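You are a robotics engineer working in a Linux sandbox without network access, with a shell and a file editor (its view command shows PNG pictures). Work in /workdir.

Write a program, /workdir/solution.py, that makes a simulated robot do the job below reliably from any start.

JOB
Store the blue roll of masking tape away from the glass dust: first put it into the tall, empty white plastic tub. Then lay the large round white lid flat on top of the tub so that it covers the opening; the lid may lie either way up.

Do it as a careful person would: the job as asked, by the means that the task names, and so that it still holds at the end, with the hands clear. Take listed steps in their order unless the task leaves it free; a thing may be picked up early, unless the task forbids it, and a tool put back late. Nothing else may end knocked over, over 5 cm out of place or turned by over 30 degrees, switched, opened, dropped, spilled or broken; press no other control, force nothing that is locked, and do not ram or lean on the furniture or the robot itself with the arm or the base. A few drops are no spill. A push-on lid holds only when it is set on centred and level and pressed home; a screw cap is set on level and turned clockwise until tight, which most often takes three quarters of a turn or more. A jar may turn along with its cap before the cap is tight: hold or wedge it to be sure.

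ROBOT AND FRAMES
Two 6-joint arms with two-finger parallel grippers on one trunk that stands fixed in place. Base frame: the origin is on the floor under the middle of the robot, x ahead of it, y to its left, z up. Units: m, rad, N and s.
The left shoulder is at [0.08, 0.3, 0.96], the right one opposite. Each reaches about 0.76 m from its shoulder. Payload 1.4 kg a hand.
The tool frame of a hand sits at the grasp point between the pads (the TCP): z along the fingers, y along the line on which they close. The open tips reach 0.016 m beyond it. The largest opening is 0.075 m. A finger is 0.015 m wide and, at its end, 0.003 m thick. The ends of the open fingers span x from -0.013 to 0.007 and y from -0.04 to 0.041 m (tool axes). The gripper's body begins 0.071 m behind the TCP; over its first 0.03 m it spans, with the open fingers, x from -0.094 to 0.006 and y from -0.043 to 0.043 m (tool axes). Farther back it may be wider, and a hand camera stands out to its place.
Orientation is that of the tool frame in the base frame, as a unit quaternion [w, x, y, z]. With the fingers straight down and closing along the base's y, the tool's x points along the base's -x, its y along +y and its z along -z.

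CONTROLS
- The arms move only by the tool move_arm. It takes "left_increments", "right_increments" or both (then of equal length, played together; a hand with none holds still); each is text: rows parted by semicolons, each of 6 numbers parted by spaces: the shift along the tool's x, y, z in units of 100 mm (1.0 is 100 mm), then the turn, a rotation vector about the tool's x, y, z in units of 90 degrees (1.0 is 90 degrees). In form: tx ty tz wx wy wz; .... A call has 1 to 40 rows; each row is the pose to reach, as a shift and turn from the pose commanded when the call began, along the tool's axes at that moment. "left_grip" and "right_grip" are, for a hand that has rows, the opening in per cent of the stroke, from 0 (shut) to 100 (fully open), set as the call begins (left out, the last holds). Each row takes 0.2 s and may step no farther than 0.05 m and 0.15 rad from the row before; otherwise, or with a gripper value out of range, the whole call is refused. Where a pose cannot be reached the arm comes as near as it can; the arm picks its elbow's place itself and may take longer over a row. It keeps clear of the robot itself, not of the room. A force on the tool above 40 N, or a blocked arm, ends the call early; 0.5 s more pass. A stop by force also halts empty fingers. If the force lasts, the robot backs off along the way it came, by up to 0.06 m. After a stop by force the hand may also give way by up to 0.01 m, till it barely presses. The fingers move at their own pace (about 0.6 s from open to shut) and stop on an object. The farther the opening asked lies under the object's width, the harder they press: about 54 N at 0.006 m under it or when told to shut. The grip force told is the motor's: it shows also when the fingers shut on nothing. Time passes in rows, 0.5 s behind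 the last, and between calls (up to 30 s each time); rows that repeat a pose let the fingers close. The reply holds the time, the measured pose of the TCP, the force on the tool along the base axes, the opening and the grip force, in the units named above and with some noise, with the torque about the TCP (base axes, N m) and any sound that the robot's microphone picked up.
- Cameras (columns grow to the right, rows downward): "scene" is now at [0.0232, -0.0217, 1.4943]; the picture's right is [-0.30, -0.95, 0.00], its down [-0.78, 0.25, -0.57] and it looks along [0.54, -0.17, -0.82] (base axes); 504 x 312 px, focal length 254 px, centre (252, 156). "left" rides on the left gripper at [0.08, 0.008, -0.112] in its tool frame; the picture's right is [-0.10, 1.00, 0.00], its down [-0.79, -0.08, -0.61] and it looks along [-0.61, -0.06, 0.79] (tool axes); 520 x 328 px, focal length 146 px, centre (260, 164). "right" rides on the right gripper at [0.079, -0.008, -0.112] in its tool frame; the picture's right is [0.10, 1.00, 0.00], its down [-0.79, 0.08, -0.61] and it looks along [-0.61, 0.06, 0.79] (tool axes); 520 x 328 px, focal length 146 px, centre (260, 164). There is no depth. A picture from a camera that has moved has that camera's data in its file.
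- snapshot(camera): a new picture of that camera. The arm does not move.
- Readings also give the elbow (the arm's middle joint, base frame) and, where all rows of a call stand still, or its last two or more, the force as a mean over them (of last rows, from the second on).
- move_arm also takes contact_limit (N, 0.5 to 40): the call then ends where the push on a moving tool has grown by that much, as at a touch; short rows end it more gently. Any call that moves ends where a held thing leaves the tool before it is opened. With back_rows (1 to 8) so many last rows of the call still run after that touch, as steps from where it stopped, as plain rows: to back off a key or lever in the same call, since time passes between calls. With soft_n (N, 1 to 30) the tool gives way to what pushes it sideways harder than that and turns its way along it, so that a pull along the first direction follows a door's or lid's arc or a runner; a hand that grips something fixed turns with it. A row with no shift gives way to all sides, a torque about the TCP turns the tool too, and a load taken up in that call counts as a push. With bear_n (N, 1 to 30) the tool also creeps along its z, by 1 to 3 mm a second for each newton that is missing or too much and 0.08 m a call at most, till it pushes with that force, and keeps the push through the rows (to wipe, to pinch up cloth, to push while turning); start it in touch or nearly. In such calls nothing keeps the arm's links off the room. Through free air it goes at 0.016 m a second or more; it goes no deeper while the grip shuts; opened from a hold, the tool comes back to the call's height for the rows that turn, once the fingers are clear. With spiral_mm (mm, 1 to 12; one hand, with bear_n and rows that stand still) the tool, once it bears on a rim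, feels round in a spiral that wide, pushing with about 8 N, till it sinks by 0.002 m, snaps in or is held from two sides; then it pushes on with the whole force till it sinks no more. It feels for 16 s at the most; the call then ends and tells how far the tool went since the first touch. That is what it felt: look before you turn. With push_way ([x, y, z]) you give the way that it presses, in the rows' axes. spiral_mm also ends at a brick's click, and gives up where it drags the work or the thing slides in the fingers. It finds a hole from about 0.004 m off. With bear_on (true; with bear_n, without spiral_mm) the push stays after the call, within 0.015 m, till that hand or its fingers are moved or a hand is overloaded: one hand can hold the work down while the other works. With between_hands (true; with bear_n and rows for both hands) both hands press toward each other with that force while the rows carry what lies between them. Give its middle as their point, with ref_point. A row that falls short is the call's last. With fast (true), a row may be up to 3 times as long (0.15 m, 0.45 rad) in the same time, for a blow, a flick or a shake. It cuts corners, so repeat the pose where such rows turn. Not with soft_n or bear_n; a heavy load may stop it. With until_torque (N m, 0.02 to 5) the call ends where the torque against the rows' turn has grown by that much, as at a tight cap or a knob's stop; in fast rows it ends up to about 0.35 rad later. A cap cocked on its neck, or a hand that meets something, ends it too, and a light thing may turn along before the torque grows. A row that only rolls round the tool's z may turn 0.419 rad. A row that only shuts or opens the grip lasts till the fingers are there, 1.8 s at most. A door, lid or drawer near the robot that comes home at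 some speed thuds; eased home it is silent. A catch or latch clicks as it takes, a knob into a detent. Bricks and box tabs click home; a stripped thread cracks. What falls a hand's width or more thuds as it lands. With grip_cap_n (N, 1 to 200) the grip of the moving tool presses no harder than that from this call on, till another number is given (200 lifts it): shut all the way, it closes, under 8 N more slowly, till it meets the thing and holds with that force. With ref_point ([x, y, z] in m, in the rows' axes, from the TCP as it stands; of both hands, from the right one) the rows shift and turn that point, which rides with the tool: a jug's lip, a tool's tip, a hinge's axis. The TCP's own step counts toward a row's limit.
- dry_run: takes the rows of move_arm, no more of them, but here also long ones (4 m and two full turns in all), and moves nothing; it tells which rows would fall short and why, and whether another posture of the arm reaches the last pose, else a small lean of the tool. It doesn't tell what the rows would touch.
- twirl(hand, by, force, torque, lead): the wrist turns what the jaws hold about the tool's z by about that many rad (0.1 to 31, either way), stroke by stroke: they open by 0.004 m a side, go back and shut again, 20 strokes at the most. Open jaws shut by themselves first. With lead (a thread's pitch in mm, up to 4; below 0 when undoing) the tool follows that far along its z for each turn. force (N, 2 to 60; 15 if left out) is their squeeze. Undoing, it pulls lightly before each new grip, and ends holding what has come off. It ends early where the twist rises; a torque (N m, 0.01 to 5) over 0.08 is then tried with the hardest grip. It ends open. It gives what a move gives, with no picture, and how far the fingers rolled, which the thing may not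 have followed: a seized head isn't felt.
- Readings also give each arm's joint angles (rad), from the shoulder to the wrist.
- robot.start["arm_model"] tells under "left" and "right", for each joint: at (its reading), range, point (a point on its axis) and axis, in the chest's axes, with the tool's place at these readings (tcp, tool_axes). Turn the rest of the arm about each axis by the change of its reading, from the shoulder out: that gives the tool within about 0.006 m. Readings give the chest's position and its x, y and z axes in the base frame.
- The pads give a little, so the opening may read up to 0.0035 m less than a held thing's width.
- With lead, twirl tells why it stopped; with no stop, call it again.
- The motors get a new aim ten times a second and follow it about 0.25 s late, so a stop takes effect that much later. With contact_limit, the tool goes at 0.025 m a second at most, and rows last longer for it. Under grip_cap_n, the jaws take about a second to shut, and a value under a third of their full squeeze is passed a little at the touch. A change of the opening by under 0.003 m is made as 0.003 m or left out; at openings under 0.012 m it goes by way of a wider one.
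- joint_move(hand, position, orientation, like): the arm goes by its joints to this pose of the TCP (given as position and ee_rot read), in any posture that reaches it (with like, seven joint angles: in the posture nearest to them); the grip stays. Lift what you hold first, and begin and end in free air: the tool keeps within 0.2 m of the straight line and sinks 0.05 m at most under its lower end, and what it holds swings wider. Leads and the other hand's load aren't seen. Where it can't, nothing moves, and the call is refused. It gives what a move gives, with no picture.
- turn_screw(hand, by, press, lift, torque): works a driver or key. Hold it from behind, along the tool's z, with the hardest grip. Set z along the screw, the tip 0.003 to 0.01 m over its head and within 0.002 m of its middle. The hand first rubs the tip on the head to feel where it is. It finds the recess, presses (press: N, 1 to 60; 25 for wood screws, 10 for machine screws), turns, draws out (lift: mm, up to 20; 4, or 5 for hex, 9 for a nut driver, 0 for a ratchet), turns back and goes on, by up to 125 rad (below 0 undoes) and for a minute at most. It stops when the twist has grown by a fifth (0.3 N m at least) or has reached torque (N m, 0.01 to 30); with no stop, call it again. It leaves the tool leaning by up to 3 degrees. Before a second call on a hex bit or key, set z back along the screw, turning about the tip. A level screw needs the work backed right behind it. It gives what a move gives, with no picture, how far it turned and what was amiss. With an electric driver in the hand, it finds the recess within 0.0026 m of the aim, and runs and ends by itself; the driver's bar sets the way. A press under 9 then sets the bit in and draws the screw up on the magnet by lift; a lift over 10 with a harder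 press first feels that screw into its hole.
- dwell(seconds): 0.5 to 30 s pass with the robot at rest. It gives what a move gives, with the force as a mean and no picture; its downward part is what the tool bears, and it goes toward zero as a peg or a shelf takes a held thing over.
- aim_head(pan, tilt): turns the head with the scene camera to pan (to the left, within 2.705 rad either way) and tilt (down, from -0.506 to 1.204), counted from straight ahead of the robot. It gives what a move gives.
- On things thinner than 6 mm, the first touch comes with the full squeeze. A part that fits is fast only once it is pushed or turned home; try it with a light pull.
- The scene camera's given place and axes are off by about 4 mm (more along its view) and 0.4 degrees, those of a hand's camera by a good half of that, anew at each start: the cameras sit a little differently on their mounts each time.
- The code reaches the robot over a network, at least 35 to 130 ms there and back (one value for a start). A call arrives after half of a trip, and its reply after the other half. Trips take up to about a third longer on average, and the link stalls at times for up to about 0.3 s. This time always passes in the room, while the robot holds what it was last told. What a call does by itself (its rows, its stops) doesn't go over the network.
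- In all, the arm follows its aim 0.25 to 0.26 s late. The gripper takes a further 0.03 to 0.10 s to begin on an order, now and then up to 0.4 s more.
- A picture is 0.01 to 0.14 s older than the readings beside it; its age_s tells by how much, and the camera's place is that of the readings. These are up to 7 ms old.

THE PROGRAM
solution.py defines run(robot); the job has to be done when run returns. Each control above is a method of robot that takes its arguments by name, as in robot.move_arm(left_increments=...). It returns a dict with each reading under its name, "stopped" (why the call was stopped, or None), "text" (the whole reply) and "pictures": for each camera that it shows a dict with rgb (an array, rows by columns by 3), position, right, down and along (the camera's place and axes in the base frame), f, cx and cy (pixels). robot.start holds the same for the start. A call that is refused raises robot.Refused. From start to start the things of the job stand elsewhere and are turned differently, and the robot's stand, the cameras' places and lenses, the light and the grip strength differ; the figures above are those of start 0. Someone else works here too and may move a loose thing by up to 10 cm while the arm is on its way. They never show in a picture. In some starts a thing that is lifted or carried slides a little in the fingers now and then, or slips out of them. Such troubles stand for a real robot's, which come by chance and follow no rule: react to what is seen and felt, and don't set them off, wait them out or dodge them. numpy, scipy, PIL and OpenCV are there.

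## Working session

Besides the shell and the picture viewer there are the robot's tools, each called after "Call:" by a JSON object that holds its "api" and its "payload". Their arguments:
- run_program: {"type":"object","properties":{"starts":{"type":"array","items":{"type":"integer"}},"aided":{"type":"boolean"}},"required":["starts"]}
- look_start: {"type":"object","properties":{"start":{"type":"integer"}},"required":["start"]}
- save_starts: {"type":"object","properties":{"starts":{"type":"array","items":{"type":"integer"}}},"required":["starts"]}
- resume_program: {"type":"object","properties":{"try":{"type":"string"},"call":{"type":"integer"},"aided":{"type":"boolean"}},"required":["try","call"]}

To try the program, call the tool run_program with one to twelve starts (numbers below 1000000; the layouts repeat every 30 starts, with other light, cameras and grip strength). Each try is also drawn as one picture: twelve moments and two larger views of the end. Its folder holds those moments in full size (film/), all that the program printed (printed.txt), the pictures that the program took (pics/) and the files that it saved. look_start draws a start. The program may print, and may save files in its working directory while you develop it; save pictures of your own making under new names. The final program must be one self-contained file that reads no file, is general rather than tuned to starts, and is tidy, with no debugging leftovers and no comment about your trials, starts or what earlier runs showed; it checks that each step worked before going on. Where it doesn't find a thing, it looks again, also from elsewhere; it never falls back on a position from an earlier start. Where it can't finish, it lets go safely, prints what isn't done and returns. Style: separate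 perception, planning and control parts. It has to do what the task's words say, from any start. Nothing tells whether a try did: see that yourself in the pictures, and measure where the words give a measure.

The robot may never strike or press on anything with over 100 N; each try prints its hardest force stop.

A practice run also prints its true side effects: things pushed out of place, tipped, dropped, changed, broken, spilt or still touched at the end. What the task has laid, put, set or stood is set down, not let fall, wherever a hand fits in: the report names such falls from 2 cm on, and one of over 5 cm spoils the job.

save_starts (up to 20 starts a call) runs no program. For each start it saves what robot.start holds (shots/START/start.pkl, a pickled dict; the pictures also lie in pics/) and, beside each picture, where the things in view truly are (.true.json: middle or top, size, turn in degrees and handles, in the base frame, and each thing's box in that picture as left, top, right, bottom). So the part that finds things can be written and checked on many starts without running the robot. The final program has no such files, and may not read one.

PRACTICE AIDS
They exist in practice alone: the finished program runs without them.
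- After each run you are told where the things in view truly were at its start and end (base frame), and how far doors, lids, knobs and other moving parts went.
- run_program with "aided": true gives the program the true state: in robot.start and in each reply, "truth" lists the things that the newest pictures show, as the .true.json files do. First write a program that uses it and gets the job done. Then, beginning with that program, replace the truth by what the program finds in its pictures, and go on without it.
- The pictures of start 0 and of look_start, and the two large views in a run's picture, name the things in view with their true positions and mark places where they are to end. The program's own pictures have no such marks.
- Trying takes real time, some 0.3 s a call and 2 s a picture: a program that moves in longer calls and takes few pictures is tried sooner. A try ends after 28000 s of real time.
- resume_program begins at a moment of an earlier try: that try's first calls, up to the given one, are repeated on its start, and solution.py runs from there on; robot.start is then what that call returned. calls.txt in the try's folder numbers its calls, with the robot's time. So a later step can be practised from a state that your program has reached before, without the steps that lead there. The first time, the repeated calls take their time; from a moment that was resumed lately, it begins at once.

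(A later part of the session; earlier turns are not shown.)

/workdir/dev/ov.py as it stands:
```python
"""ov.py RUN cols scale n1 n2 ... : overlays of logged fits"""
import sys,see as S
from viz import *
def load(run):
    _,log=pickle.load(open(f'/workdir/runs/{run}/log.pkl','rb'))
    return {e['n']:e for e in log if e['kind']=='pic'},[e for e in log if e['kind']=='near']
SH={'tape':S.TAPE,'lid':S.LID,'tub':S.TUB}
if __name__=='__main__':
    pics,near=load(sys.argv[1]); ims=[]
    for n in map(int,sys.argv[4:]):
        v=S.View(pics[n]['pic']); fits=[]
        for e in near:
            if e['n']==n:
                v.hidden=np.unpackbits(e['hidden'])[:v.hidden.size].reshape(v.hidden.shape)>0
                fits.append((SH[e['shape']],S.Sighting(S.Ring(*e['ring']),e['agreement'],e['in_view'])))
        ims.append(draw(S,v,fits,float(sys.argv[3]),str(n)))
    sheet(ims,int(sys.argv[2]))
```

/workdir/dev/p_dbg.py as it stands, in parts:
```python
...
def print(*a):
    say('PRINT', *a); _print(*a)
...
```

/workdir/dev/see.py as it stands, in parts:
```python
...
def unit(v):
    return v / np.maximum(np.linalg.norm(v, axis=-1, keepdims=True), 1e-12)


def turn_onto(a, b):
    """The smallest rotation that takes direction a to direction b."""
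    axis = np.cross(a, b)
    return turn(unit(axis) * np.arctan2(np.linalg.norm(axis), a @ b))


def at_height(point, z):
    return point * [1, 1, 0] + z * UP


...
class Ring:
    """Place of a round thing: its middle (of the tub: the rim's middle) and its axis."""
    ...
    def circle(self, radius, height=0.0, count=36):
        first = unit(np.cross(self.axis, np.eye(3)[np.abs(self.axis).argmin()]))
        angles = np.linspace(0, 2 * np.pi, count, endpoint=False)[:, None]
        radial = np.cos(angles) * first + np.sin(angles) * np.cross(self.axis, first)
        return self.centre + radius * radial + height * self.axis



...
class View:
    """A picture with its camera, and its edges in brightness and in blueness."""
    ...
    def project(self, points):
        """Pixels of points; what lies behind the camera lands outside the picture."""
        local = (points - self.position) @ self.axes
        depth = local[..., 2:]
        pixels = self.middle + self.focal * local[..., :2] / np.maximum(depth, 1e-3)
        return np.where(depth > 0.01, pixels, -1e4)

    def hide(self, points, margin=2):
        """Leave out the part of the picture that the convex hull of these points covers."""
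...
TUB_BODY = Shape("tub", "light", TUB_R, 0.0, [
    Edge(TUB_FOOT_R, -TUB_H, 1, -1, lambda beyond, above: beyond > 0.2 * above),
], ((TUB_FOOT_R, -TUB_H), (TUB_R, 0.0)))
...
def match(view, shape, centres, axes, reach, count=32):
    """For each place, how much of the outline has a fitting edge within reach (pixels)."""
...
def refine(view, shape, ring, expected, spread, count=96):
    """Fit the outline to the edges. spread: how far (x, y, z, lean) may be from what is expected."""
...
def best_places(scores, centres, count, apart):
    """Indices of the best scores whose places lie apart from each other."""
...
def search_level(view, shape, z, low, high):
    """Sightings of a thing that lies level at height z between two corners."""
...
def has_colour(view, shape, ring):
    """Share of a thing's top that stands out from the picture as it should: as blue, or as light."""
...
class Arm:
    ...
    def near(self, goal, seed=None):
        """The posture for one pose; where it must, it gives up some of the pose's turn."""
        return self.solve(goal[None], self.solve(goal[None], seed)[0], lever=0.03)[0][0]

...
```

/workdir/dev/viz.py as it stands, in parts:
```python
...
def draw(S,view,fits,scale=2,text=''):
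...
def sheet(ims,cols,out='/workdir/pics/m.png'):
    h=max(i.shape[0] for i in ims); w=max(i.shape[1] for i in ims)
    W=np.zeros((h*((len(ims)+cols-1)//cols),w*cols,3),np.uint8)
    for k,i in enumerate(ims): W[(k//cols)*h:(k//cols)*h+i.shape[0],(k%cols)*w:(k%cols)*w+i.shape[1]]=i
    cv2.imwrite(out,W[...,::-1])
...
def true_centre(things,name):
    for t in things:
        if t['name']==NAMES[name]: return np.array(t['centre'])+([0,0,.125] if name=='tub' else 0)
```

```bash
cd /workdir/dev && cat viz.py && cat > t14.py <<'E'
import see as S,glob,sys
from ov import *
np.set_printoptions(precision=1,suppress=True,linewidth=200)
crops=[]
for run in sorted(glob.glob('/workdir/runs/0*')):
    try: pics,near=load(run.split('/')[-1])
    except Exception as e: continue
    sc=[p for p in pics.values() if p['camera']=='scene']; out=run.split('/')[-1].ljust(12)
    for p in (sc[0],sc[-1]):
        v=S.View(p['pic']); c=true_centre(p['truth'],'tub')
        try: cov=true_centre(p['truth'],'lid')[2]>.9
        except: cov=False
        r=[]
        for sh,z in ((S.LID,S.LID_ON_TUB_Z),(S.TUB,S.RIM_Z)):
            f=max(S.search_level(v,sh,z,c-.15,c+.15),key=lambda f:f.score*S.has_colour(v,sh,f.ring))
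            r.append('%s %.2f*%.2f'%(sh.name,f.score,S.has_colour(v,sh,f.ring)))
        out+=' | %s %s'%('COV ' if cov else 'open',' '.join(r))
        if '011' in run:
            px=v.project(S.at_height(c,.99)[None])[0].astype(int)
            im=np.pad(p['pic']['rgb'],((70,70),(70,70),(0,0)))[px[1]+15:px[1]+125,px[0]+10:px[0]+130]
            crops.append(cv2.resize(im,None,fx=2,fy=2,interpolation=cv2.INTER_CUBIC))
    print(out)
sheet(crops,6)
E
python3 t14.py
```

```text
import numpy as np, cv2, pickle, json
def draw(S,view,fits,scale=2,text=''):
    im=view.rgb.copy(); im[view.hidden]=im[view.hidden]*0.6+np.array([0,50,0])
    im=cv2.resize(np.clip(im,0,255).astype(np.uint8),None,fx=scale,fy=scale,interpolation=cv2.INTER_CUBIC)
    y=28
    for shape,fit in fits:
        px,n,sh=S.outline(view,shape,fit.ring.centre[None],fit.ring.axis[None],40)
        for p in px[0][sh[0]]:
            if abs(p).max()<2000: cv2.circle(im,(int((p[0]+.5)*scale*4-2),int((p[1]+.5)*scale*4-2)),3,(255,0,0) if shape.channel=='light' else (0,255,0),-1,cv2.LINE_AA,2)
        cv2.putText(im,'%s %.2f %.2f'%(shape.name,fit.agreement,fit.in_view),(3,y),0,0.45,(255,255,0)); y+=15
    cv2.putText(im,text,(3,12),0,0.45,(255,255,0))
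    return im
def sheet(ims,cols,out='/workdir/pics/m.png'):
    h=max(i.shape[0] for i in ims); w=max(i.shape[1] for i in ims)
    W=np.zeros((h*((len(ims)+cols-1)//cols),w*cols,3),np.uint8)
    for k,i in enumerate(ims): W[(k//cols)*h:(k//cols)*h+i.shape[0],(k%cols)*w:(k%cols)*w+i.shape[1]]=i
    cv2.imwrite(out,W[...,::-1])
NAMES={'tape':'masking tape','lid':'kiln wash tub lid','tub':'kiln wash tub'}
def true_centre(things,name):
    for t in things:
        if t['name']==NAMES[name]: return np.array(t['centre'])+([0,0,.125] if name=='tub' else 0)
008_start0   | open lid 0.44*0.99 tub 0.79*0.99 | COV  lid 0.41*0.97 tub 0.79*0.99
009_start0   | open lid 0.43*0.99 tub 0.79*0.99 | COV  lid 0.76*0.99 tub 0.38*0.99
009_start14  | open lid 0.42*0.93 tub 0.83*0.99 | COV  lid 0.63*0.99 tub 0.37*0.99
009_start2   | open lid 0.43*0.97 tub 0.78*0.99 | open lid 0.46*0.87 tub 0.77*0.99
010_start0   | open lid 0.43*0.99 tub 0.78*0.99 | COV  lid 0.77*0.99 tub 0.37*0.99
010_start19  | open lid 0.48*0.98 tub 0.84*0.99 | COV  lid 0.76*0.99 tub 0.48*0.99
010_start2   | open lid 0.43*0.97 tub 0.78*0.99 | COV  lid 0.71*0.99 tub 0.41*0.99
010_start21  | open lid 0.50*0.98 tub 0.79*0.99 | open lid 0.50*0.98 tub 0.79*0.99
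010_start3   | open lid 0.44*0.85 tub 0.77*0.99 | COV  lid 0.70*0.99 tub 0.37*0.99
010_start7   | open lid 0.42*0.98 tub 0.69*0.99 | COV  lid 0.71*0.99 tub 0.37*0.99
011_start1   | open lid 0.43*0.84 tub 0.72*0.99 | open lid 0.48*0.94 tub 0.75*0.99
011_start10  | open lid 0.38*0.90 tub 0.75*0.99 | COV  lid 0.65*0.99 tub 0.35*0.99
011_start12  | open lid 0.39*0.99 tub 0.76*0.99 | COV  lid 0.71*0.99 tub 0.40*0.99
011_start13  | open lid 0.41*0.94 tub 0.84*0.99 | COV  lid 0.79*0.99 tub 0.42*0.99
011_start15  | open lid 0.46*0.99 tub 0.86*0.99 | COV  lid 0.79*0.99 tub 0.42*0.99
011_start21  | open lid 0.49*0.96 tub 0.80*0.99 | open lid 0.53*0.96 tub 0.79*0.99
011_start6   | open lid 0.43*0.99 tub 0.82*0.99 | COV  lid 0.71*0.99 tub 0.41*0.99
011_start9   | open lid 0.50*0.98 tub 0.86*0.99 | open lid 0.50*0.98 tub 0.85*0.99
```

View /workdir/pics/m.png

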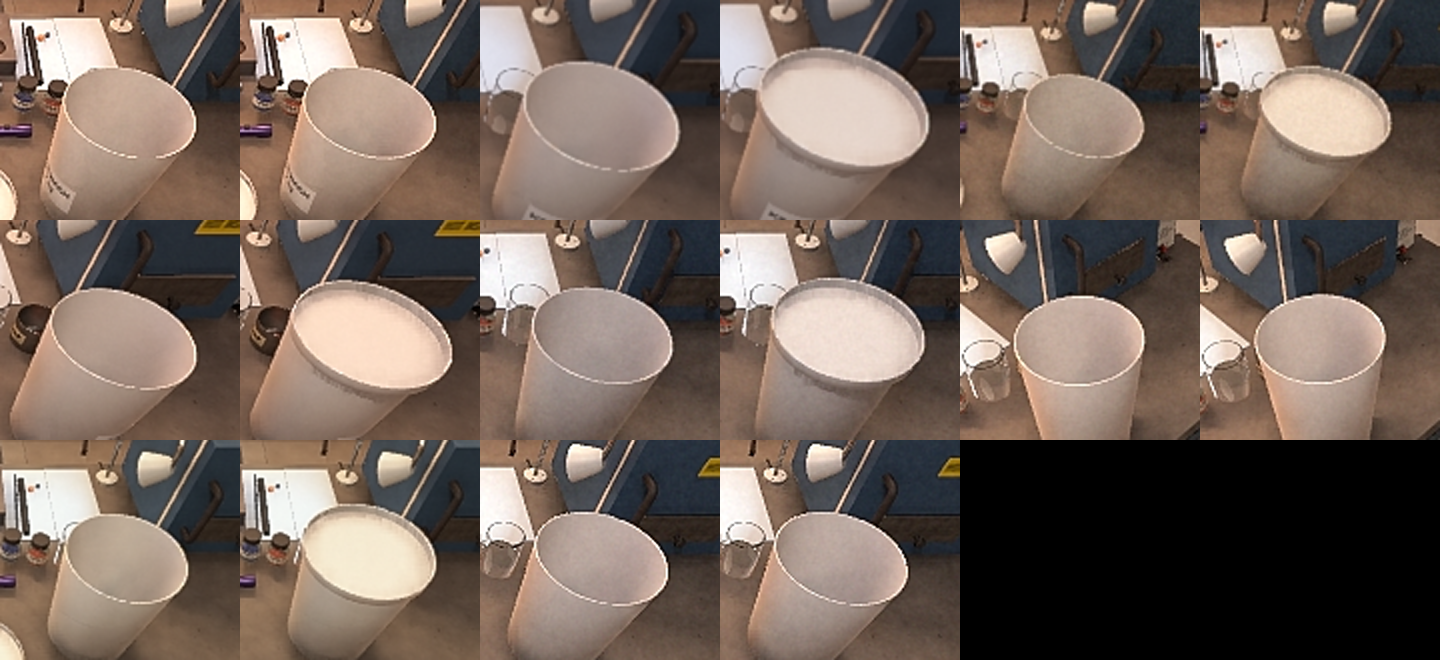

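```bash
cd /workdir && sed 's/  */ /g' runs/011_start13/trace.txt | awk '$1>108 && $1<170' | cut -c1-170; for s in 6 10 12 13 15; do echo == $s; grep -E 'OFFSET \[|PLAN lid' runs/011_start$s/trace.txt | sed 's/  */ /g' | cut -c1-150; done
```

```text
109.5 move right to [ 551.2 -190.7 871.9] err [ 0.8 -2.4 -2.2] [-0.3 0.2 0.1 -0.3 0. 0. ] w 0.0282 F [5.9, 1.6, -0.3]
109.5 pic 13 near lid score 0.92 agr 0.97 view 0.78 d [ 0.4 -9.8 -2.9] dlean 2.8
109.5 sight lid [530.6 -91.8 750.8] skew [2.5 1.3 0. ] err [-6.4 -3.8 1.8]
111.8 move right to [ 548.9 -195.2 813.7] err [ 0.4 -2.8 1.8] [-0.4 -0.5 0.5 -0.4 -0.3 -0.5] w 0.0282 F [-0.2, -0.3, 2.5]
111.8 pic 14 near lid score 0.86 agr 0.91 view 0.75 d [-2.1 2.2 -1.2] dlean 0.2
111.8 sight lid [528.6 -89.3 750.1] skew [2.7 1.2 0. ] err [-8.4 -1.3 1.1]
113.3 move right to [ 546.9 -192.7 787.9] err [-2. 0.9 -1.6] [ 0.2 -0. 0.4 -0.2 0.2 -0.3] w 0.0282 F [-0.3, -0.4, 2.2]
113.3 pic 15 near lid score 0.80 agr 0.87 view 0.68 d [0.3 0.6 0.6] dlean 0.0
113.3 sight lid [529. -88.7 750.7] skew [2.7 1.2 0. ] err [-8. -0.7 1.7]
114.6 move right to [ 547.2 -192.1 771.5] err [-1.7 -0.3 -2.7] [ 0. 0.2 0.2 -0.1 0.1 0.1] w 0.0282 F [-2.6, -1.0, 1.0]
115.6 move right to [ 547.2 -192.1 763.5] err [-0.4 -0.9 -0.7] [-0.1 0. 0.1 -0. 0.1 -0. ] w 0.0282 F [1.1, 0.1, 2.4]
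116.8 grip right 0 w 0.0024 F [0.9, 0.9, 2.6]
118.9 STOP stopped in row 6 (right hand): the held thing left the tool; the commanded pose is now the measured one
118.9 move right to [ 547.7 -192.8 862.9] err [ 0.7 1.2 -41.3] [ 0.1 4.3 2.5 -6. 0. -0.1] w 0.0 F [-0.4, -0.2, -0.3]
118.9 PRINT Setback: the lid left the right hand.
120.0 move left to [ 150.4 533.1 1070. ] err [0.9 1.3 1.1] [-0. 0.2 -0.3 -0.1 -0.2 -0.1] w 0.0318 F [-0.1, 0.9, 1.2]
127.7 move right to [ 150.4 -532.9 1070. ] err [ 0.1 0.8 -0.3] [ 0.1 -0.3 0.3 -0.2 -0.1 -0.3] w 0.0 F [1.2, 0.5, -1.3]
127.7 pic 16 level lid 0.999 None 
127.7 pic 16 level tub 0.99 [ 516. -422.9 990. ] err [-7. 4.1 -0. ]
127.7 OFFSET None true [ 4. 330. 749.]
127.7 pic 16 level tub 0.99 [ 516. -422.9 990. ] err [-7. 4.1 -0. ]
127.7 body [ 3.3 -3. 0. ]
127.7 pic 16 level lid 0.749 [523.1 -96.6 749. ] err [-3.9 0.4 0. ]
127.7 PLAN lid right [ 6.4 105. 11.1] slant 30 at [ 541.3 -200. 761.9] carrier right [-0.5 0. -0.9] cost 0.1 0.5
130.6 grip right 37 w 0.0279 F [1.9, -0.6, 3.7]
137.6 move right to [ 541.3 -200. 871.9] err [-0.5 -0.2 -4.7] [ 0.1 0.7 -0.3 0.2 0.3 0.1] w 0.0279 F [6.0, 0.7, -0.2]
137.6 pic 17 near lid score 0.89 agr 0.94 view 0.78 d [-0.4 -8. -2.8] dlean 2.8
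137.6 sight lid [520.1 -99.5 750.9] skew [2.5 1.2 0. ] err [-6.9 -2.5 1.9]
140.0 move right to [ 538.4 -202.9 813.8] err [ 0.1 -0.5 5.1] [-0.1 -0.9 0.5 -0.2 -0.2 -0.3] w 0.0279 F [0.4, 0.0, 1.6]
140.0 pic 18 near lid score 0.85 agr 0.90 view 0.78 d [-0.7 1. -1.4] dlean 0.2
140.0 sight lid [519.5 -98.3 749.8] skew [2.7 1.2 0. ] err [-7.5 -1.3 0.8]
141.8 move right to [ 537.7 -201.7 787.7] err [-2.7 -1.4 -2.8] [-0.1 0.1 0.4 -0. -0.1 -0. ] w 0.0279 F [3.4, 0.7, 0.2]
141.8 pic 19 near lid score 0.79 agr 0.86 view 0.69 d [-0.4 -0. 0.7] dlean 0.1
141.8 sight lid [519.2 -98.3 750.7] skew [2.7 1.1 0. ] err [-7.8 -1.3 1.7]
143.1 move right to [ 537.4 -201.7 771.6] err [-3.7 -1.2 -4. ] [-0.1 0.2 0.5 -0.1 -0.2 -0. ] w 0.0279 F [-0.3, -1.0, 2.0]
144.1 move right to [ 537.4 -201.7 763.6] err [-0.3 -0.3 -1.5] [ 0. 0.2 0. -0.1 0.1 -0. ] w 0.0279 F [-5.2, -1.4, 2.3]
145.3 grip right 0 w 0.0018 F [-1.2, -1.4, 2.1]
147.7 move right to [ 539.4 -201.5 863.8] err [-4.8 -0.1 -7.3] [0.1 0.6 0.4 0.4 0. 0. ] w 0.0018 F [-0.3, -0.3, -3.1]
147.7 pic 20 near lid score 0.72 agr 0.82 view 0.59 d [ 0.9 -3.9 -0.1] dlean 0.8
147.7 hold lid [ 6.4 101. 11.6] [-50.4 -1.3 -86.4] truth [ 523. -103. 841.]
151.5 move right to [ 513.2 -356.6 1073.5] err [-1.4 -1.5 0.6] [-0. 0.3 -0.8 0.8 0.5 -0. ] w 0.0018 F [-0.3, 0.2, -0.9]
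151.5 pic 21 near lid score 0.77 agr 0.88 view 0.58 d [ 1.1 -0.3 0.7] dlean 0.1
151.5 hold lid [ 5.2 101.5 11.4] [-50.2 -1.4 -86.5] truth [ 584. -285. 1064.]
151.5 pic 21 near tub score 0.78 agr 0.86 view 0.67 d [ 7.8 -8.5 4.9] dlean 2.9
151.5 sight tub [ 525.8 -427.8 992. ] skew [ 2.5 -1.4 0. ] err [ 2.8 -0.8 2. ]
155.5 move right to [ 459.4 -504.4 1055. ] err [-0.7 2.6 -6. ] [ 0.2 0.2 0.9 -0. -0.2 0.2] w 0.0018 F [6.0, -2.2, 2.7]
155.5 pic 22 near lid score 0.74 agr 0.84 view 0.58 d [ 0.1 0.1 -0.3] dlean 0.1
155.5 hold lid [ 5.3 101.7 11.7] [-50.1 -1.3 -86.5] truth [ 530. -427. 1034.]
157.0 move right to [ 459.3 -504.5 1025.1] err [-1.1 0.7 -5.5] [ 0. 0.3 0.5 -0. -0. -0.2] w 0.0018 F [5.6, -1.7, 2.7]
157.0 pic 23 near lid score 0.78 agr 0.89 view 0.58 d [-0.7 -0.4 0.1] dlean 0.1
157.0 hold lid [ 5.5 100.9 11.5] [-50.3 -1.2 -86.4] truth [ 530. -429. 1004.]
158.5 move right to [ 459.9 -504.1 1015. ] err [-0.3 1.2 -0.3] [ 0.1 -0.3 0.5 -0.2 0.1 0.1] w 0.0018 F [1.3, -0.3, 0.7]
159.7 grip right 21 w 0.0159 F [3.4, -1.4, 0.3]
161.1 move right to [ 460.1 -503.1 1064.8] err [-0.5 -0.4 0.4] [-0.1 -0.4 0.6 -0.5 -0.1 0. ] w 0.0159 F [-4.7, 2.4, -2.7]
164.5 move right to [ 150.4 -532.9 1070. ] err [-0. 1.5 1.4] [ 0.2 0.1 -0.5 0.7 0.2 0. ] w 0.0159 F [2.1, -1.0, 1.0]
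164.5 pic 24 level lid 0.999 [ 525.1 -425.7 999. ] err [-6.9 4.3 -0. ]
164.5 body [ 3.2 -2.9 0. ]
164.5 OFFSET [ 9.1 -2.9 0. ] true [ 9. -3. 999.]
164.5 PLAN lid right [ 7.2 -105. 10.3] slant 35 at [ 525.1 -320.7 1011.6] carrier right [-0.6 0. -0.8] cost 0.4 0.4
166.2 grip right 37 w 0.0279 F [1.8, -1.7, 1.7]
== 6
 93.9 PLAN lid right [ 6.4 -105. 11.1] slant 30 at [380.1 69.2 761.9] carrier right [-0.5 0. -0.9] cost 0.3 1.5
123.4 PLAN lid right [ 6.4 105. 11.1] slant 30 at [488.9 -51.5 761.9] carrier right [-0.5 0. -0.9] cost 0.1 0.4
161.9 OFFSET [-6. -7.4 0. ] true [ -7. -6. 999.]
161.9 PLAN lid right [ 6.4 -105. 11.1] slant 30 at [ 433.2 -192.6 1011.9] carrier right [-0.5 0. -0.9] cost 0.2 0.2
187.4 OFFSET [0.5 0.3 0. ] true [ 0. 2. 999.]
== 10
 98.9 PLAN lid right [ 6.4 105. 11.1] slant 30 at [ 409. -147.2 761.9] carrier right [-0.5 0. -0.9] cost 0.4 0.7
122.5 PLAN lid right [ 6.4 -105. 11.1] slant 30 at [405.4 -39.9 761.9] carrier right [-0.5 0. -0.9] cost 0.1 1.4
163.8 OFFSET [3.1 2.9 0. ] true [ 2. 7. 999.]
163.8 PLAN lid right [ 6.4 105. 11.1] slant 30 at [ 460.6 -435.6 1011.9] carrier right [-0.5 0. -0.9] cost 0.3 0.3
187.7 OFFSET [-0.6 -2.1 0. ] true [ -2. 3. 999.]
== 12
 96.2 PLAN lid right [ 7.2 105. 10.3] slant 35 at [ 455.4 -132.6 761.6] carrier right [-0.6 0. -0.8] cost 1.0 1.4
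134.5 OFFSET [-1.1 -6.2 0. ] true [ -1. -5. 999.]
134.5 PLAN lid right [ 6.4 -105. 11.1] slant 30 at [ 486.8 -239.1 1011.9] carrier right [-0.5 0. -0.9] cost 0.3 0.3
159.6 OFFSET [-2.7 2.1 0. ] true [ -3. 4. 999.]
== 13
 99.3 PLAN lid right [ 6.4 105. 11.1] slant 30 at [ 551.2 -190.7 761.9] carrier right [-0.5 0. -0.9] cost 0.1 0.5
127.7 PLAN lid right [ 6.4 105. 11.1] slant 30 at [ 541.3 -200. 761.9] carrier right [-0.5 0. -0.9] cost 0.1 0.5
164.5 OFFSET [ 9.1 -2.9 0. ] true [ 9. -3. 999.]
164.5 PLAN lid right [ 7.2 -105. 10.3] slant 35 at [ 525.1 -320.7 1011.6] carrier right [-0.6 0. -0.8] cost 0.4 0.4
189.6 OFFSET [-4.5 1.5 0. ] true [ -5. 2. 999.]
189.6 PLAN lid right [ 6.4 105. 11.1] slant 30 at [ 444. -501.8 1011.9] carrier right [-0.5 0. -0.9] cost 0.3 0.3
212.1 OFFSET [-4.1 -1.9 0. ] true [ -5. -2. 999.]
== 15
 99.9 PLAN lid right [ 7.2 105. 10.3] slant 35 at [593.6 -40.5 761.6] carrier right [-0.6 0. -0.8] cost 0.9 1.3
140.0 OFFSET [ 0.1 -6.5 0. ] true [ -1. -5. 999.]
140.0 PLAN lid right [ 7.2 105. 10.3] slant 35 at [ 528.3 -373.5 1011.6] carrier right [-0.6 0. -0.8] cost 0.4 0.4
164.5 OFFSET [-4. -2.6 0. ] true [ -5. -1. 999.]
164.5 PLAN lid right [ 7.2 105. 10.3] slant 35 at [ 524.2 -369.6 1011.6] carrier right [-0.6 0. -0.8] cost 0.4 0.4
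189.1 OFFSET [-5.3 -2.3 0. ] true [ -6. -1. 999.]
```

View /workdir/runs/011_start13/film.png

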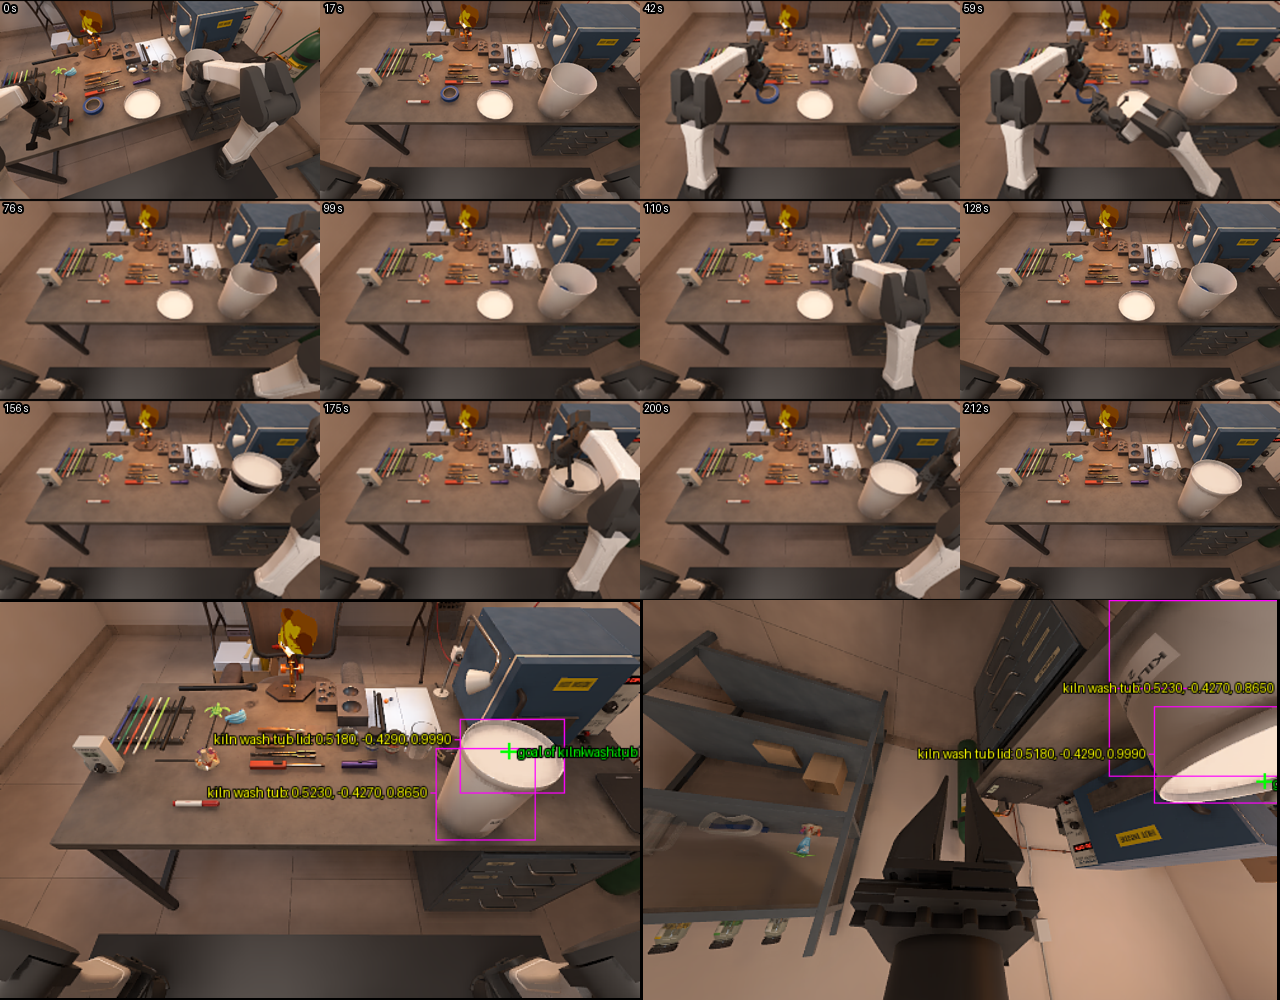

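```bash
cd /workdir/dev && python3 ov.py 011_start13 2 1.3 21 22 23 26 && sed 's/  */ /g' ../runs/011_start13/trace.txt | awk '$1>165 && $1<190' | grep -E 'pic|hold|sight' | cut -c1-150
```

```text
170.8 pic 25 near lid score 0.80 agr 0.86 view 0.72 d [ 18.6 -10.5 8.7] dlean 3.6
170.8 sight lid [ 542.7 -428.7 1000.5] skew [3.6 0.5 0. ] err [10.7 1.3 1.5]
173.1 pic 26 near lid score 0.76 agr 0.83 view 0.67 d [-0.2 -1.8 0.4] dlean 0.2
173.1 sight lid [ 542.4 -430.4 1000.6] skew [3.8 0.6 0. ] err [10.4 -0.4 1.6]
174.6 pic 27 near lid score 0.72 agr 0.81 view 0.60 d [-0.3 -1.1 0.7] dlean 0.0
174.6 sight lid [ 542. -431.5 1001.2] skew [3.8 0.6 0. ] err [10. -1.5 2.2]
179.5 pic 28 near lid score 0.77 agr 0.89 view 0.57 d [12.4 -1.1 4.3] dlean 2.1
179.5 hold lid [ -5.3 -106.3 14.3] [-57. 3.6 -82.1] truth [ 544. -430. 1026.]
181.0 pic 29 near lid score 0.74 agr 0.83 view 0.62 d [ 2.6 -3.9 -3.6] dlean 1.1
181.0 hold lid [ -5.4 -110.1 18.8] [-55.7 4.6 -82.9] truth [ 520. -427. 1002.]
189.6 pic 30 level lid 0.999 [ 511.5 -421.4 999. ] err [-6.5 3.6 -0. ]
```

View /workdir/pics/m.png

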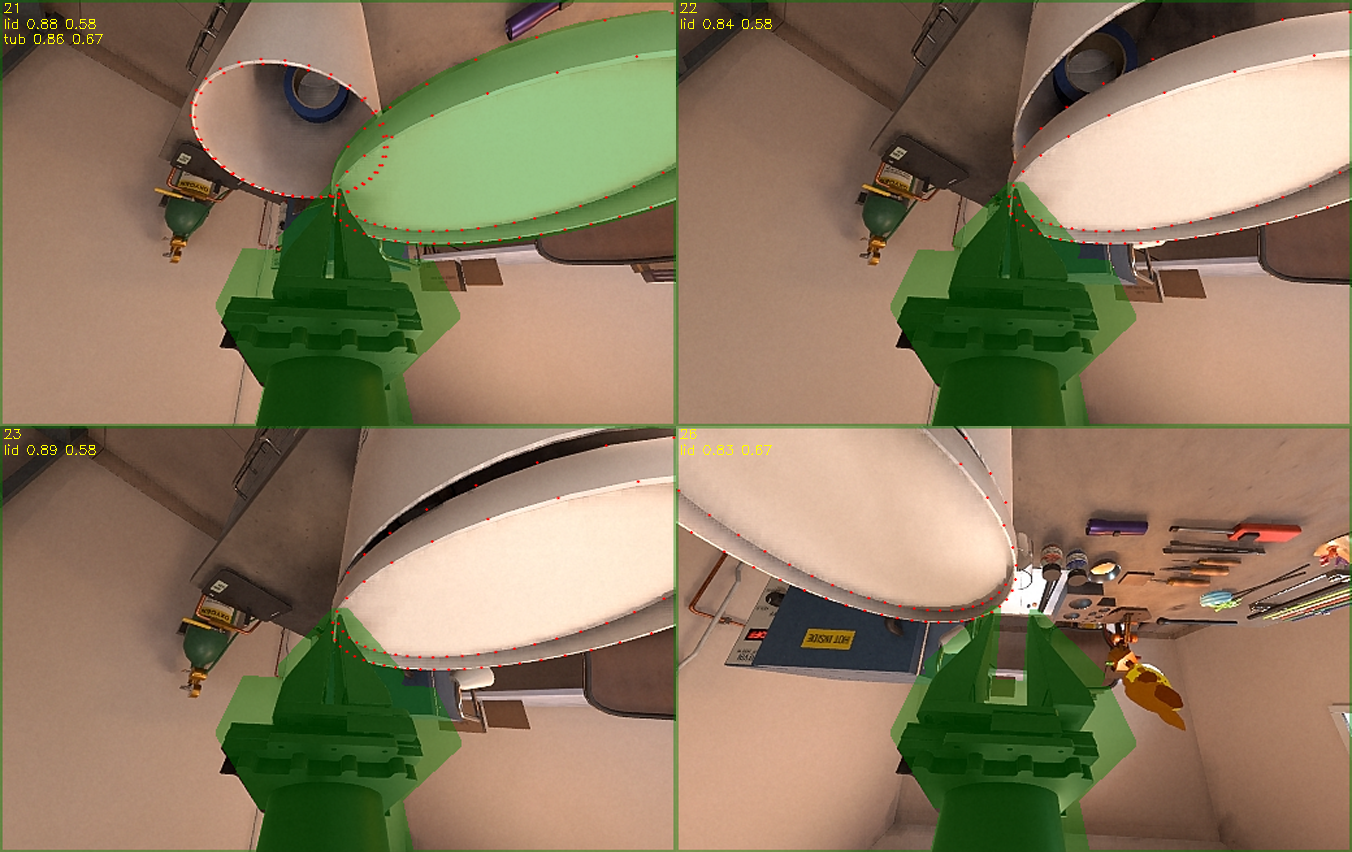

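```bash
cd /workdir/dev && cat > t15.py <<'E'
import see as S,glob,sys
from ov import *
from dataclasses import replace
np.set_printoptions(precision=1,suppress=True,linewidth=200)
FULL=replace(S.TUB,wall=S.TUB_BODY.wall)
def shifted(view,shape,expected,reach=0.016,zs=0.0005,ls=0.002):
    x,y=np.meshgrid(*[np.arange(-reach,reach+1e-4,0.001)]*2)
    first=S.unit(np.cross(expected.axis,[0,1,0])); second=np.cross(expected.axis,first)
    c=expected.centre+x.reshape(-1,1)*first+y.reshape(-1,1)*second
    sc=S.match(view,shape,c,np.tile(expected.axis,(len(c),1)),3,96)
    fits=[S.refine(view,shape,S.Ring(c[k],expected.axis),expected,(.01,.01,zs,ls),192) for k in S.best_places(sc,c,4,0.003)]
    return max(fits,key=lambda f:f.agreement)
ims=[]; E={}
for run in sorted(glob.glob('/workdir/runs/0*')):
    try: pics,near=load(run.split('/')[-1])
    except Exception as e: continue
    for k,e in enumerate(near):
        if e['shape']=='tub' and k and near[k-1]['shape']=='lid' and near[k-1]['n']==e['n']:
            skew=S.turn_onto(e['ring'][1],S.UP); tub=e['pivot']+skew@(e['ring'][0]-e['pivot'])
            for j,l in enumerate(near[k+1:k+3]):
                if l['shape']!='lid' or l['n']!=e['n']+1+j: break
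                p=pics[l['n']]; v=S.View(p['pic']); v.hidden=np.unpackbits(l['hidden'])[:v.hidden.size].reshape(v.hidden.shape)>0
                lid=S.Ring(*l['ring']); v.hide(np.vstack([lid.circle(S.LID_R,h) for h in(-.009,.009)]))
                exp=S.Ring(l['pivot']+skew.T@(tub-l['pivot']),skew.T@S.UP)
                true=true_centre(p['truth'],'lid')-true_centre(p['truth'],'tub')
                out=run.split('/')[-1].ljust(12)+' %d'%j+' true '+str(true*1000)+' old '+str((skew@(lid.centre-exp.centre)-true)*1000)
                E.setdefault(('old',j),[]).append((skew@(lid.centre-exp.centre)-true)*1000)
                for nm,sh,kw in (('rim',S.TUB,{}),('full',FULL,{}),('fullz',FULL,dict(zs=0.002))):
                    f=shifted(v,sh,exp,**kw); er=(skew@(lid.centre-f.ring.centre)-true)*1000; E.setdefault((nm,j),[]).append(er)
                    out+=' | %s %.2f %.2f %s'%(nm,f.agreement,f.in_view,er)
                    if nm=='full' and j==0: ims.append(draw(S,v,[(sh,f)],.8,run[-8:]))
                print(out.replace('  ',' '))
for k,v in E.items(): v=np.array(v); print(k,'rms xy %.1f max %.1f z %.1f'%(np.sqrt((v[:,:2]**2).sum(1).mean()),np.hypot(v[:,0],v[:,1]).max(),np.sqrt((v[:,2]**2).mean())))
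sheet(ims[:12],3)
E
python3 t15.py
```

```text
008_start0  0 true [-2. 0. 76.] old [ 1.1 1.4 -2.9] | rim 0.96 0.17 [ 0.9 0.5 -2.9] | full 0.91 0.21 [ 1.1 1. -2.8] | fullz 0.91 0.21 [ 1.  1. -2.6]
008_start0  0 true [ 3. 0. 70.] old [-0. -1.4 0.3] | rim 0.96 0.17 [0.2 1.7 0.3] | full 0.85 0.20 [0.5 2.2 0.3] | fullz 0.85 0.20 [0.3 2.2 0.7]
008_start0  0 true [ 3. -1. 69.] old [ 1.  1.7 -1.6] | rim 0.96 0.16 [ 0.6 1.7 -1.6] | full 0.91 0.20 [ 0.8 2.1 -1.5] | fullz 0.91 0.20 [ 0.5 2.1 -1.2]
008_start0  0 true [ 2. -1. 70.] old [ 0.5 1.4 -0.6] | rim 0.96 0.16 [-0.1 1.2 -0.6] | full 0.90 0.20 [ 0.2 1.7 -0.6] | fullz 0.90 0.20 [-0.  1.7 -0.4]
008_start0  0 true [ 0. -1. 67.] old [ 0.3 1.5 -0.7] | rim 0.98 0.17 [ 0.3 0.8 -0.7] | full 0.90 0.21 [ 0.5 1.3 -0.7] | fullz 0.90 0.21 [ 0.2 1.3 -0.2]
008_start0  0 true [-1. -1. 70.] old [ 0.7 0.6 -1.3] | rim 0.95 0.17 [ 0.5 0.7 -1.3] | full 0.96 0.21 [ 0.5 1. -1.3] | fullz 0.96 0.21 [ 0.5 1. -1.1]
009_start0  0 true [-13. -4. 48.] old [ 9.9 1.8 -3.4] | rim 0.82 0.23 [ 4.1 -2.4 -3.3] | full 0.85 0.27 [ 4.1 -2.8 -3.5] | fullz 0.84 0.27 [ 5. -2.8 -4.8]
009_start0  1 true [-13. -2. 23.] old [ 7.8 3.8 -1.4] | rim 0.22 0.11 [13.9 0.2 -1.6] | full 0.88 0.07 [ 8.9 0.6 -1.5] | fullz 0.88 0.07 [ 8.9 0.6 -1.5]
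009_start0  0 true [-10. -1. 48.] old [ 9.7 1.5 -1.2] | rim 0.94 0.13 [ 2.8 -1.1 -1.1] | full 0.91 0.18 [ 2.5 -1.8 -1.2] | fullz 0.92 0.18 [ 3.4 -1.6 -2.6]
009_start0  1 true [-9. -1. 21.] old [ 7.6 1.7 -0. ] | rim 0.23 0.08 [ 9.5 -3.6 -0.1] | full 0.89 0.07 [ 7.9 0.9 -0. ] | fullz 0.89 0.07 [ 7.9 0.9 -0. ]
009_start0  0 true [-13. -1. 50.] old [10.6 2.8 -4.3] | rim 0.92 0.12 [ 4.2 -0.8 -4.2] | full 0.86 0.18 [ 3.8 -1.9 -4.3] | fullz 0.86 0.18 [ 4.8 -1.8 -6. ]
009_start0  1 true [-11. -2. 22.] old [ 7.7 2.5 -2.2] | rim 0.21 0.08 [13.2 -1.9 -2.3] | full 0.81 0.07 [ 8.5 0.2 -2.2] | fullz 0.81 0.07 [ 8.5 0.2 -2.2]
009_start0  0 true [-10. -1. 49.] old [10.2 2.5 -2.6] | rim 0.94 0.13 [ 2.9 -1.6 -2.4] | full 0.92 0.18 [ 2.7 -2.2 -2.5] | fullz 0.92 0.18 [ 3.4 -2.1 -3.5]
009_start0  1 true [-10. -2. 20.] old [6.9 3. 0.2] | rim 0.13 0.11 [10.5 -4.3 0.1] | full 0.90 0.07 [7.6 0.9 0.2] | fullz 0.90 0.07 [7.6 1. 0.2]
009_start0  0 true [-11. -1. 48.] old [ 9.4 3.3 -2. ] | rim 0.92 0.12 [ 2.6 -0.3 -1.9] | full 0.91 0.18 [ 2.2 -1. -2. ] | fullz 0.91 0.17 [ 3. -0.9 -3.2]
009_start0  1 true [-7. -1. 18.] old [6. 1.2 1.1] | rim 0.22 0.06 [ 8.7 -2.9 1.1] | full 0.90 0.07 [6.1 1.1 1.1] | fullz 0.90 0.07 [6.1 1.1 1.1]
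009_start0  0 true [-9. -2. 50.] old [ 9.4 4.5 -1.7] | rim 0.93 0.14 [ 2.7 0.4 -1.6] | full 0.92 0.19 [ 2.5 -0.2 -1.7] | fullz 0.92 0.19 [ 3.3 -0.1 -3.1]
009_start0  1 true [-9. -3. 21.] old [ 6.2 2.7 -0.4] | rim 0.14 0.18 [ 9. -8.2 -0.5] | full 0.89 0.07 [ 7.  0.6 -0.4] | fullz 0.89 0.07 [ 7.  0.6 -0.4]
009_start14 0 true [-4. 1. 51.] old [ 2.4 3. -3.9] | rim 0.92 0.19 [ 4. -1.2 -3.8] | full 0.84 0.23 [ 3.8 -1.9 -3.9] | fullz 0.84 0.23 [ 4.7 -1.8 -5.1]
009_start14 1 true [-2. -1. 24.] old [ 1.9 -0.4 -3.4] | rim 0.72 0.09 [ 1.4 -3.2 -3.3] | full 0.70 0.15 [ 1.5 -4. -3.4] | fullz 0.68 0.15 [ 2.1 -4.1 -4.6]
010_start0  0 true [ 3. -1. 46.] old [-3.1 -0.8 -3.8] | rim 0.80 0.27 [ 4.2 0.7 -3.1] | full 0.75 0.31 [ 4.4 1.3 -3.3] | fullz 0.77 0.31 [ 4.1 1. -2.4]
010_start0  1 true [ 1. -1. 19.] old [-2.9 1.2 -4.2] | rim 0.51 0.16 [ 5.6 0.1 -4.1] | full 0.65 0.08 [-0.8 5.3 -4.2] | fullz 0.65 0.08 [-0.8 5.3 -4.2]
010_start19 0 true [ 3. -3. 41.] old [-0.8 3.2 2.2] | rim 0.72 0.18 [-0.9 -3.5 2.5] | full 0.75 0.18 [-0.9 -3.5 2.5] | fullz 0.75 0.18 [-0.3 -3.  1.9]
010_start19 1 true [ 0. -4. 14.] old [-0.  3.5 2.4] | rim 0.40 0.09 [1.4 0.9 2.5] | full 0.52 0.12 [ 1.7 -1.5 2.4] | fullz 0.55 0.12 [4. 0.6 0.5]
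010_start2  0 true [-2. -3. 47.] old [ 1.5 0.4 -5.5] | rim 0.61 0.15 [ 5.7 -0.4 -5.4] | full 0.73 0.18 [ 5.2 0.8 -5.5] | fullz 0.74 0.18 [ 5.6 0.7 -6.1]
010_start2  1 true [-1. -2. 22.] old [ 0.9 2.5 -4.7] | rim 0.29 0.13 [ 4.7 5.8 -4.6] | full 0.89 0.06 [ 0.7 2.1 -4.7] | fullz 0.89 0.06 [ 0.7 2.1 -4.7]
010_start2  0 true [-3. 1. 52.] old [-3.1 -2.6 -3.3] | rim 0.83 0.18 [ 1.1 -1.8 -3.1] | full 0.75 0.21 [ 0.8 -0.8 -3.3] | fullz 0.75 0.21 [ 1.2 -0.7 -3.8]
010_start2  1 true [ 2. 2. 19.] old [ 1.9 -1.3 -6.1] | rim 0.45 0.17 [ 6.3 1.6 -5.9] | full 0.56 0.21 [ 6.3 1.4 -5.9] | fullz 0.56 0.21 [ 6.  1.4 -5.5]
010_start2  0 true [ 0. -2. 50.] old [ 2.  2.2 -3.3] | rim 0.73 0.38 [ 4.3 1.8 -2.3] | full 0.71 0.39 [ 4.6 2.4 -2.9] | fullz 0.72 0.40 [ 4.  1.9 -1.6]
010_start2  1 true [-1. -3. 18.] old [ 1.9 4. -3.6] | rim 0.40 0.18 [ 7.5 5.2 -3.6] | full 0.70 0.12 [ 4.8 4.1 -4.6] | fullz 0.52 0.23 [ 6.7 4.2 -2.6]
010_start3  0 true [ 5. 2. 47.] old [-1.4 -1.6 -3.3] | rim 0.82 0.24 [ 3.8 1. -3.1] | full 0.70 0.28 [ 4.1 1.4 -3.5] | fullz 0.70 0.28 [ 4.1 1.4 -3.6]
010_start3  1 true [ 4. 2. 16.] old [-1.8 -2.4 -1.8] | rim 0.75 0.18 [ 4.4 -1.3 -2. ] | full 0.63 0.24 [ 4.5 1.2 -2.4] | fullz 0.67 0.24 [ 7.  0.4 -5.9]
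010_start7  0 true [-6. 1. 49.] old [ 3.1 -0.7 -0.9] | rim 0.91 0.15 [ 1.9 -0.2 -1. ] | full 0.94 0.20 [ 1.9 -0.1 -0.9] | fullz 0.94 0.20 [ 1.9 -0.1 -1. ]
010_start7  1 true [-6. 0. 17.] old [ 1.4 -0.6 1. ] | rim 0.30 0.17 [ 4.9 -14.9  1. ] | full 0.99 0.07 [1.1 0.3 1. ] | fullz 0.99 0.07 [1.1 0.3 1. ]
011_start10 0 true [-5. 7. 45.] old [ 1.6 -7.  3. ] | rim 0.89 0.16 [-0.  0.1 2.7] | full 0.73 0.20 [0.4 1.9 3. ] | fullz 0.78 0.21 [-1.4 1.9 5.6]
011_start10 1 true [-3. 8. 12.] old [-0.8 -6.9 5.2] | rim 0.30 0.21 [ 2.6 -20.7  5.8] | full 0.89 0.06 [-2.4 3.3 4.9] | fullz 0.89 0.06 [-2.4 3.4 4.9]
011_start12 0 true [-1. -4. 43.] old [ 1.3 3.5 -0.3] | rim 0.74 0.32 [ 2.9 -0.5 -0.3] | full 0.78 0.35 [ 3.1 -0.3 -0.5] | fullz 0.79 0.35 [ 3.2 -0.2 -0.8]
011_start12 1 true [-3. -4. 17.] old [ 1.1 5.4 -0.3] | rim 0.30 0.20 [8.3 5.5 0. ] | full 0.87 0.09 [ 2.8 1.3 -0.2] | fullz 0.83 0.08 [ 0.1 2.1 -0.3]
011_start13 0 true [ 7. 0. 44.] old [-8.  3. -1.3] | rim 0.83 0.19 [ 3.6 0.6 -1. ] | full 0.83 0.24 [ 3.6 1.3 -1. ] | fullz 0.83 0.24 [ 3.1 1.6 -0. ]
011_start13 1 true [ 7. -2. 14.] old [-9.3 2.8 -1.1] | rim 0.73 0.16 [ 2.6 -0. -0.9] | full 0.73 0.22 [ 3.4 0.9 -1.5] | fullz 0.77 0.22 [ 4.3 0.8 -3.4]
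011_start15 0 true [-4. -5. 58.] old [ 2.5 4. -2.1] | rim 0.85 0.24 [ 4.9 0.4 -1.9] | full 0.88 0.27 [ 4.9 0.4 -1.9] | fullz 0.88 0.29 [ 3.9 0.7 -0.7]
011_start15 1 true [-3. -6. 20.] old [ 2.1 5.3 -1.4] | rim 0.52 0.12 [ 5.4 2.8 -1.3] | full 0.87 0.08 [ 1.1 1.6 -1.4] | fullz 0.87 0.08 [ 1.1 1.6 -1.4]
011_start6  0 true [-5. -3. 53.] old [ 8.4 6.2 -4.3] | rim 0.60 0.32 [ 4.3 3.3 -3.9] | full 0.68 0.35 [ 4.3 3.4 -4. ] | fullz 0.70 0.35 [ 4.1 3.1 -3.2]
011_start6  1 true [-8. -8. 24.] old [ 6.9 4.3 -2.5] | rim 0.23 0.26 [10.6 17.5 -2.5] | full 0.95 0.08 [ 2.5 1.9 -2.7] | fullz 0.95 0.08 [ 2.5 1.9 -2.7]
('old', 0) rms xy 6.3 max 11.0 z 2.8
('rim', 0) rms xy 3.4 max 5.7 z 2.6
('full', 0) rms xy 3.5 max 5.5 z 2.7
('fullz', 0) rms xy 3.6 max 5.7 z 3.2
('old', 1) rms xy 6.0 max 9.7 z 2.9
('rim', 1) rms xy 11.1 max 20.9 z 2.9
('full', 1) rms xy 5.5 max 8.9 z 2.9
('fullz', 1) rms xy 5.8 max 8.9 z 3.1
```

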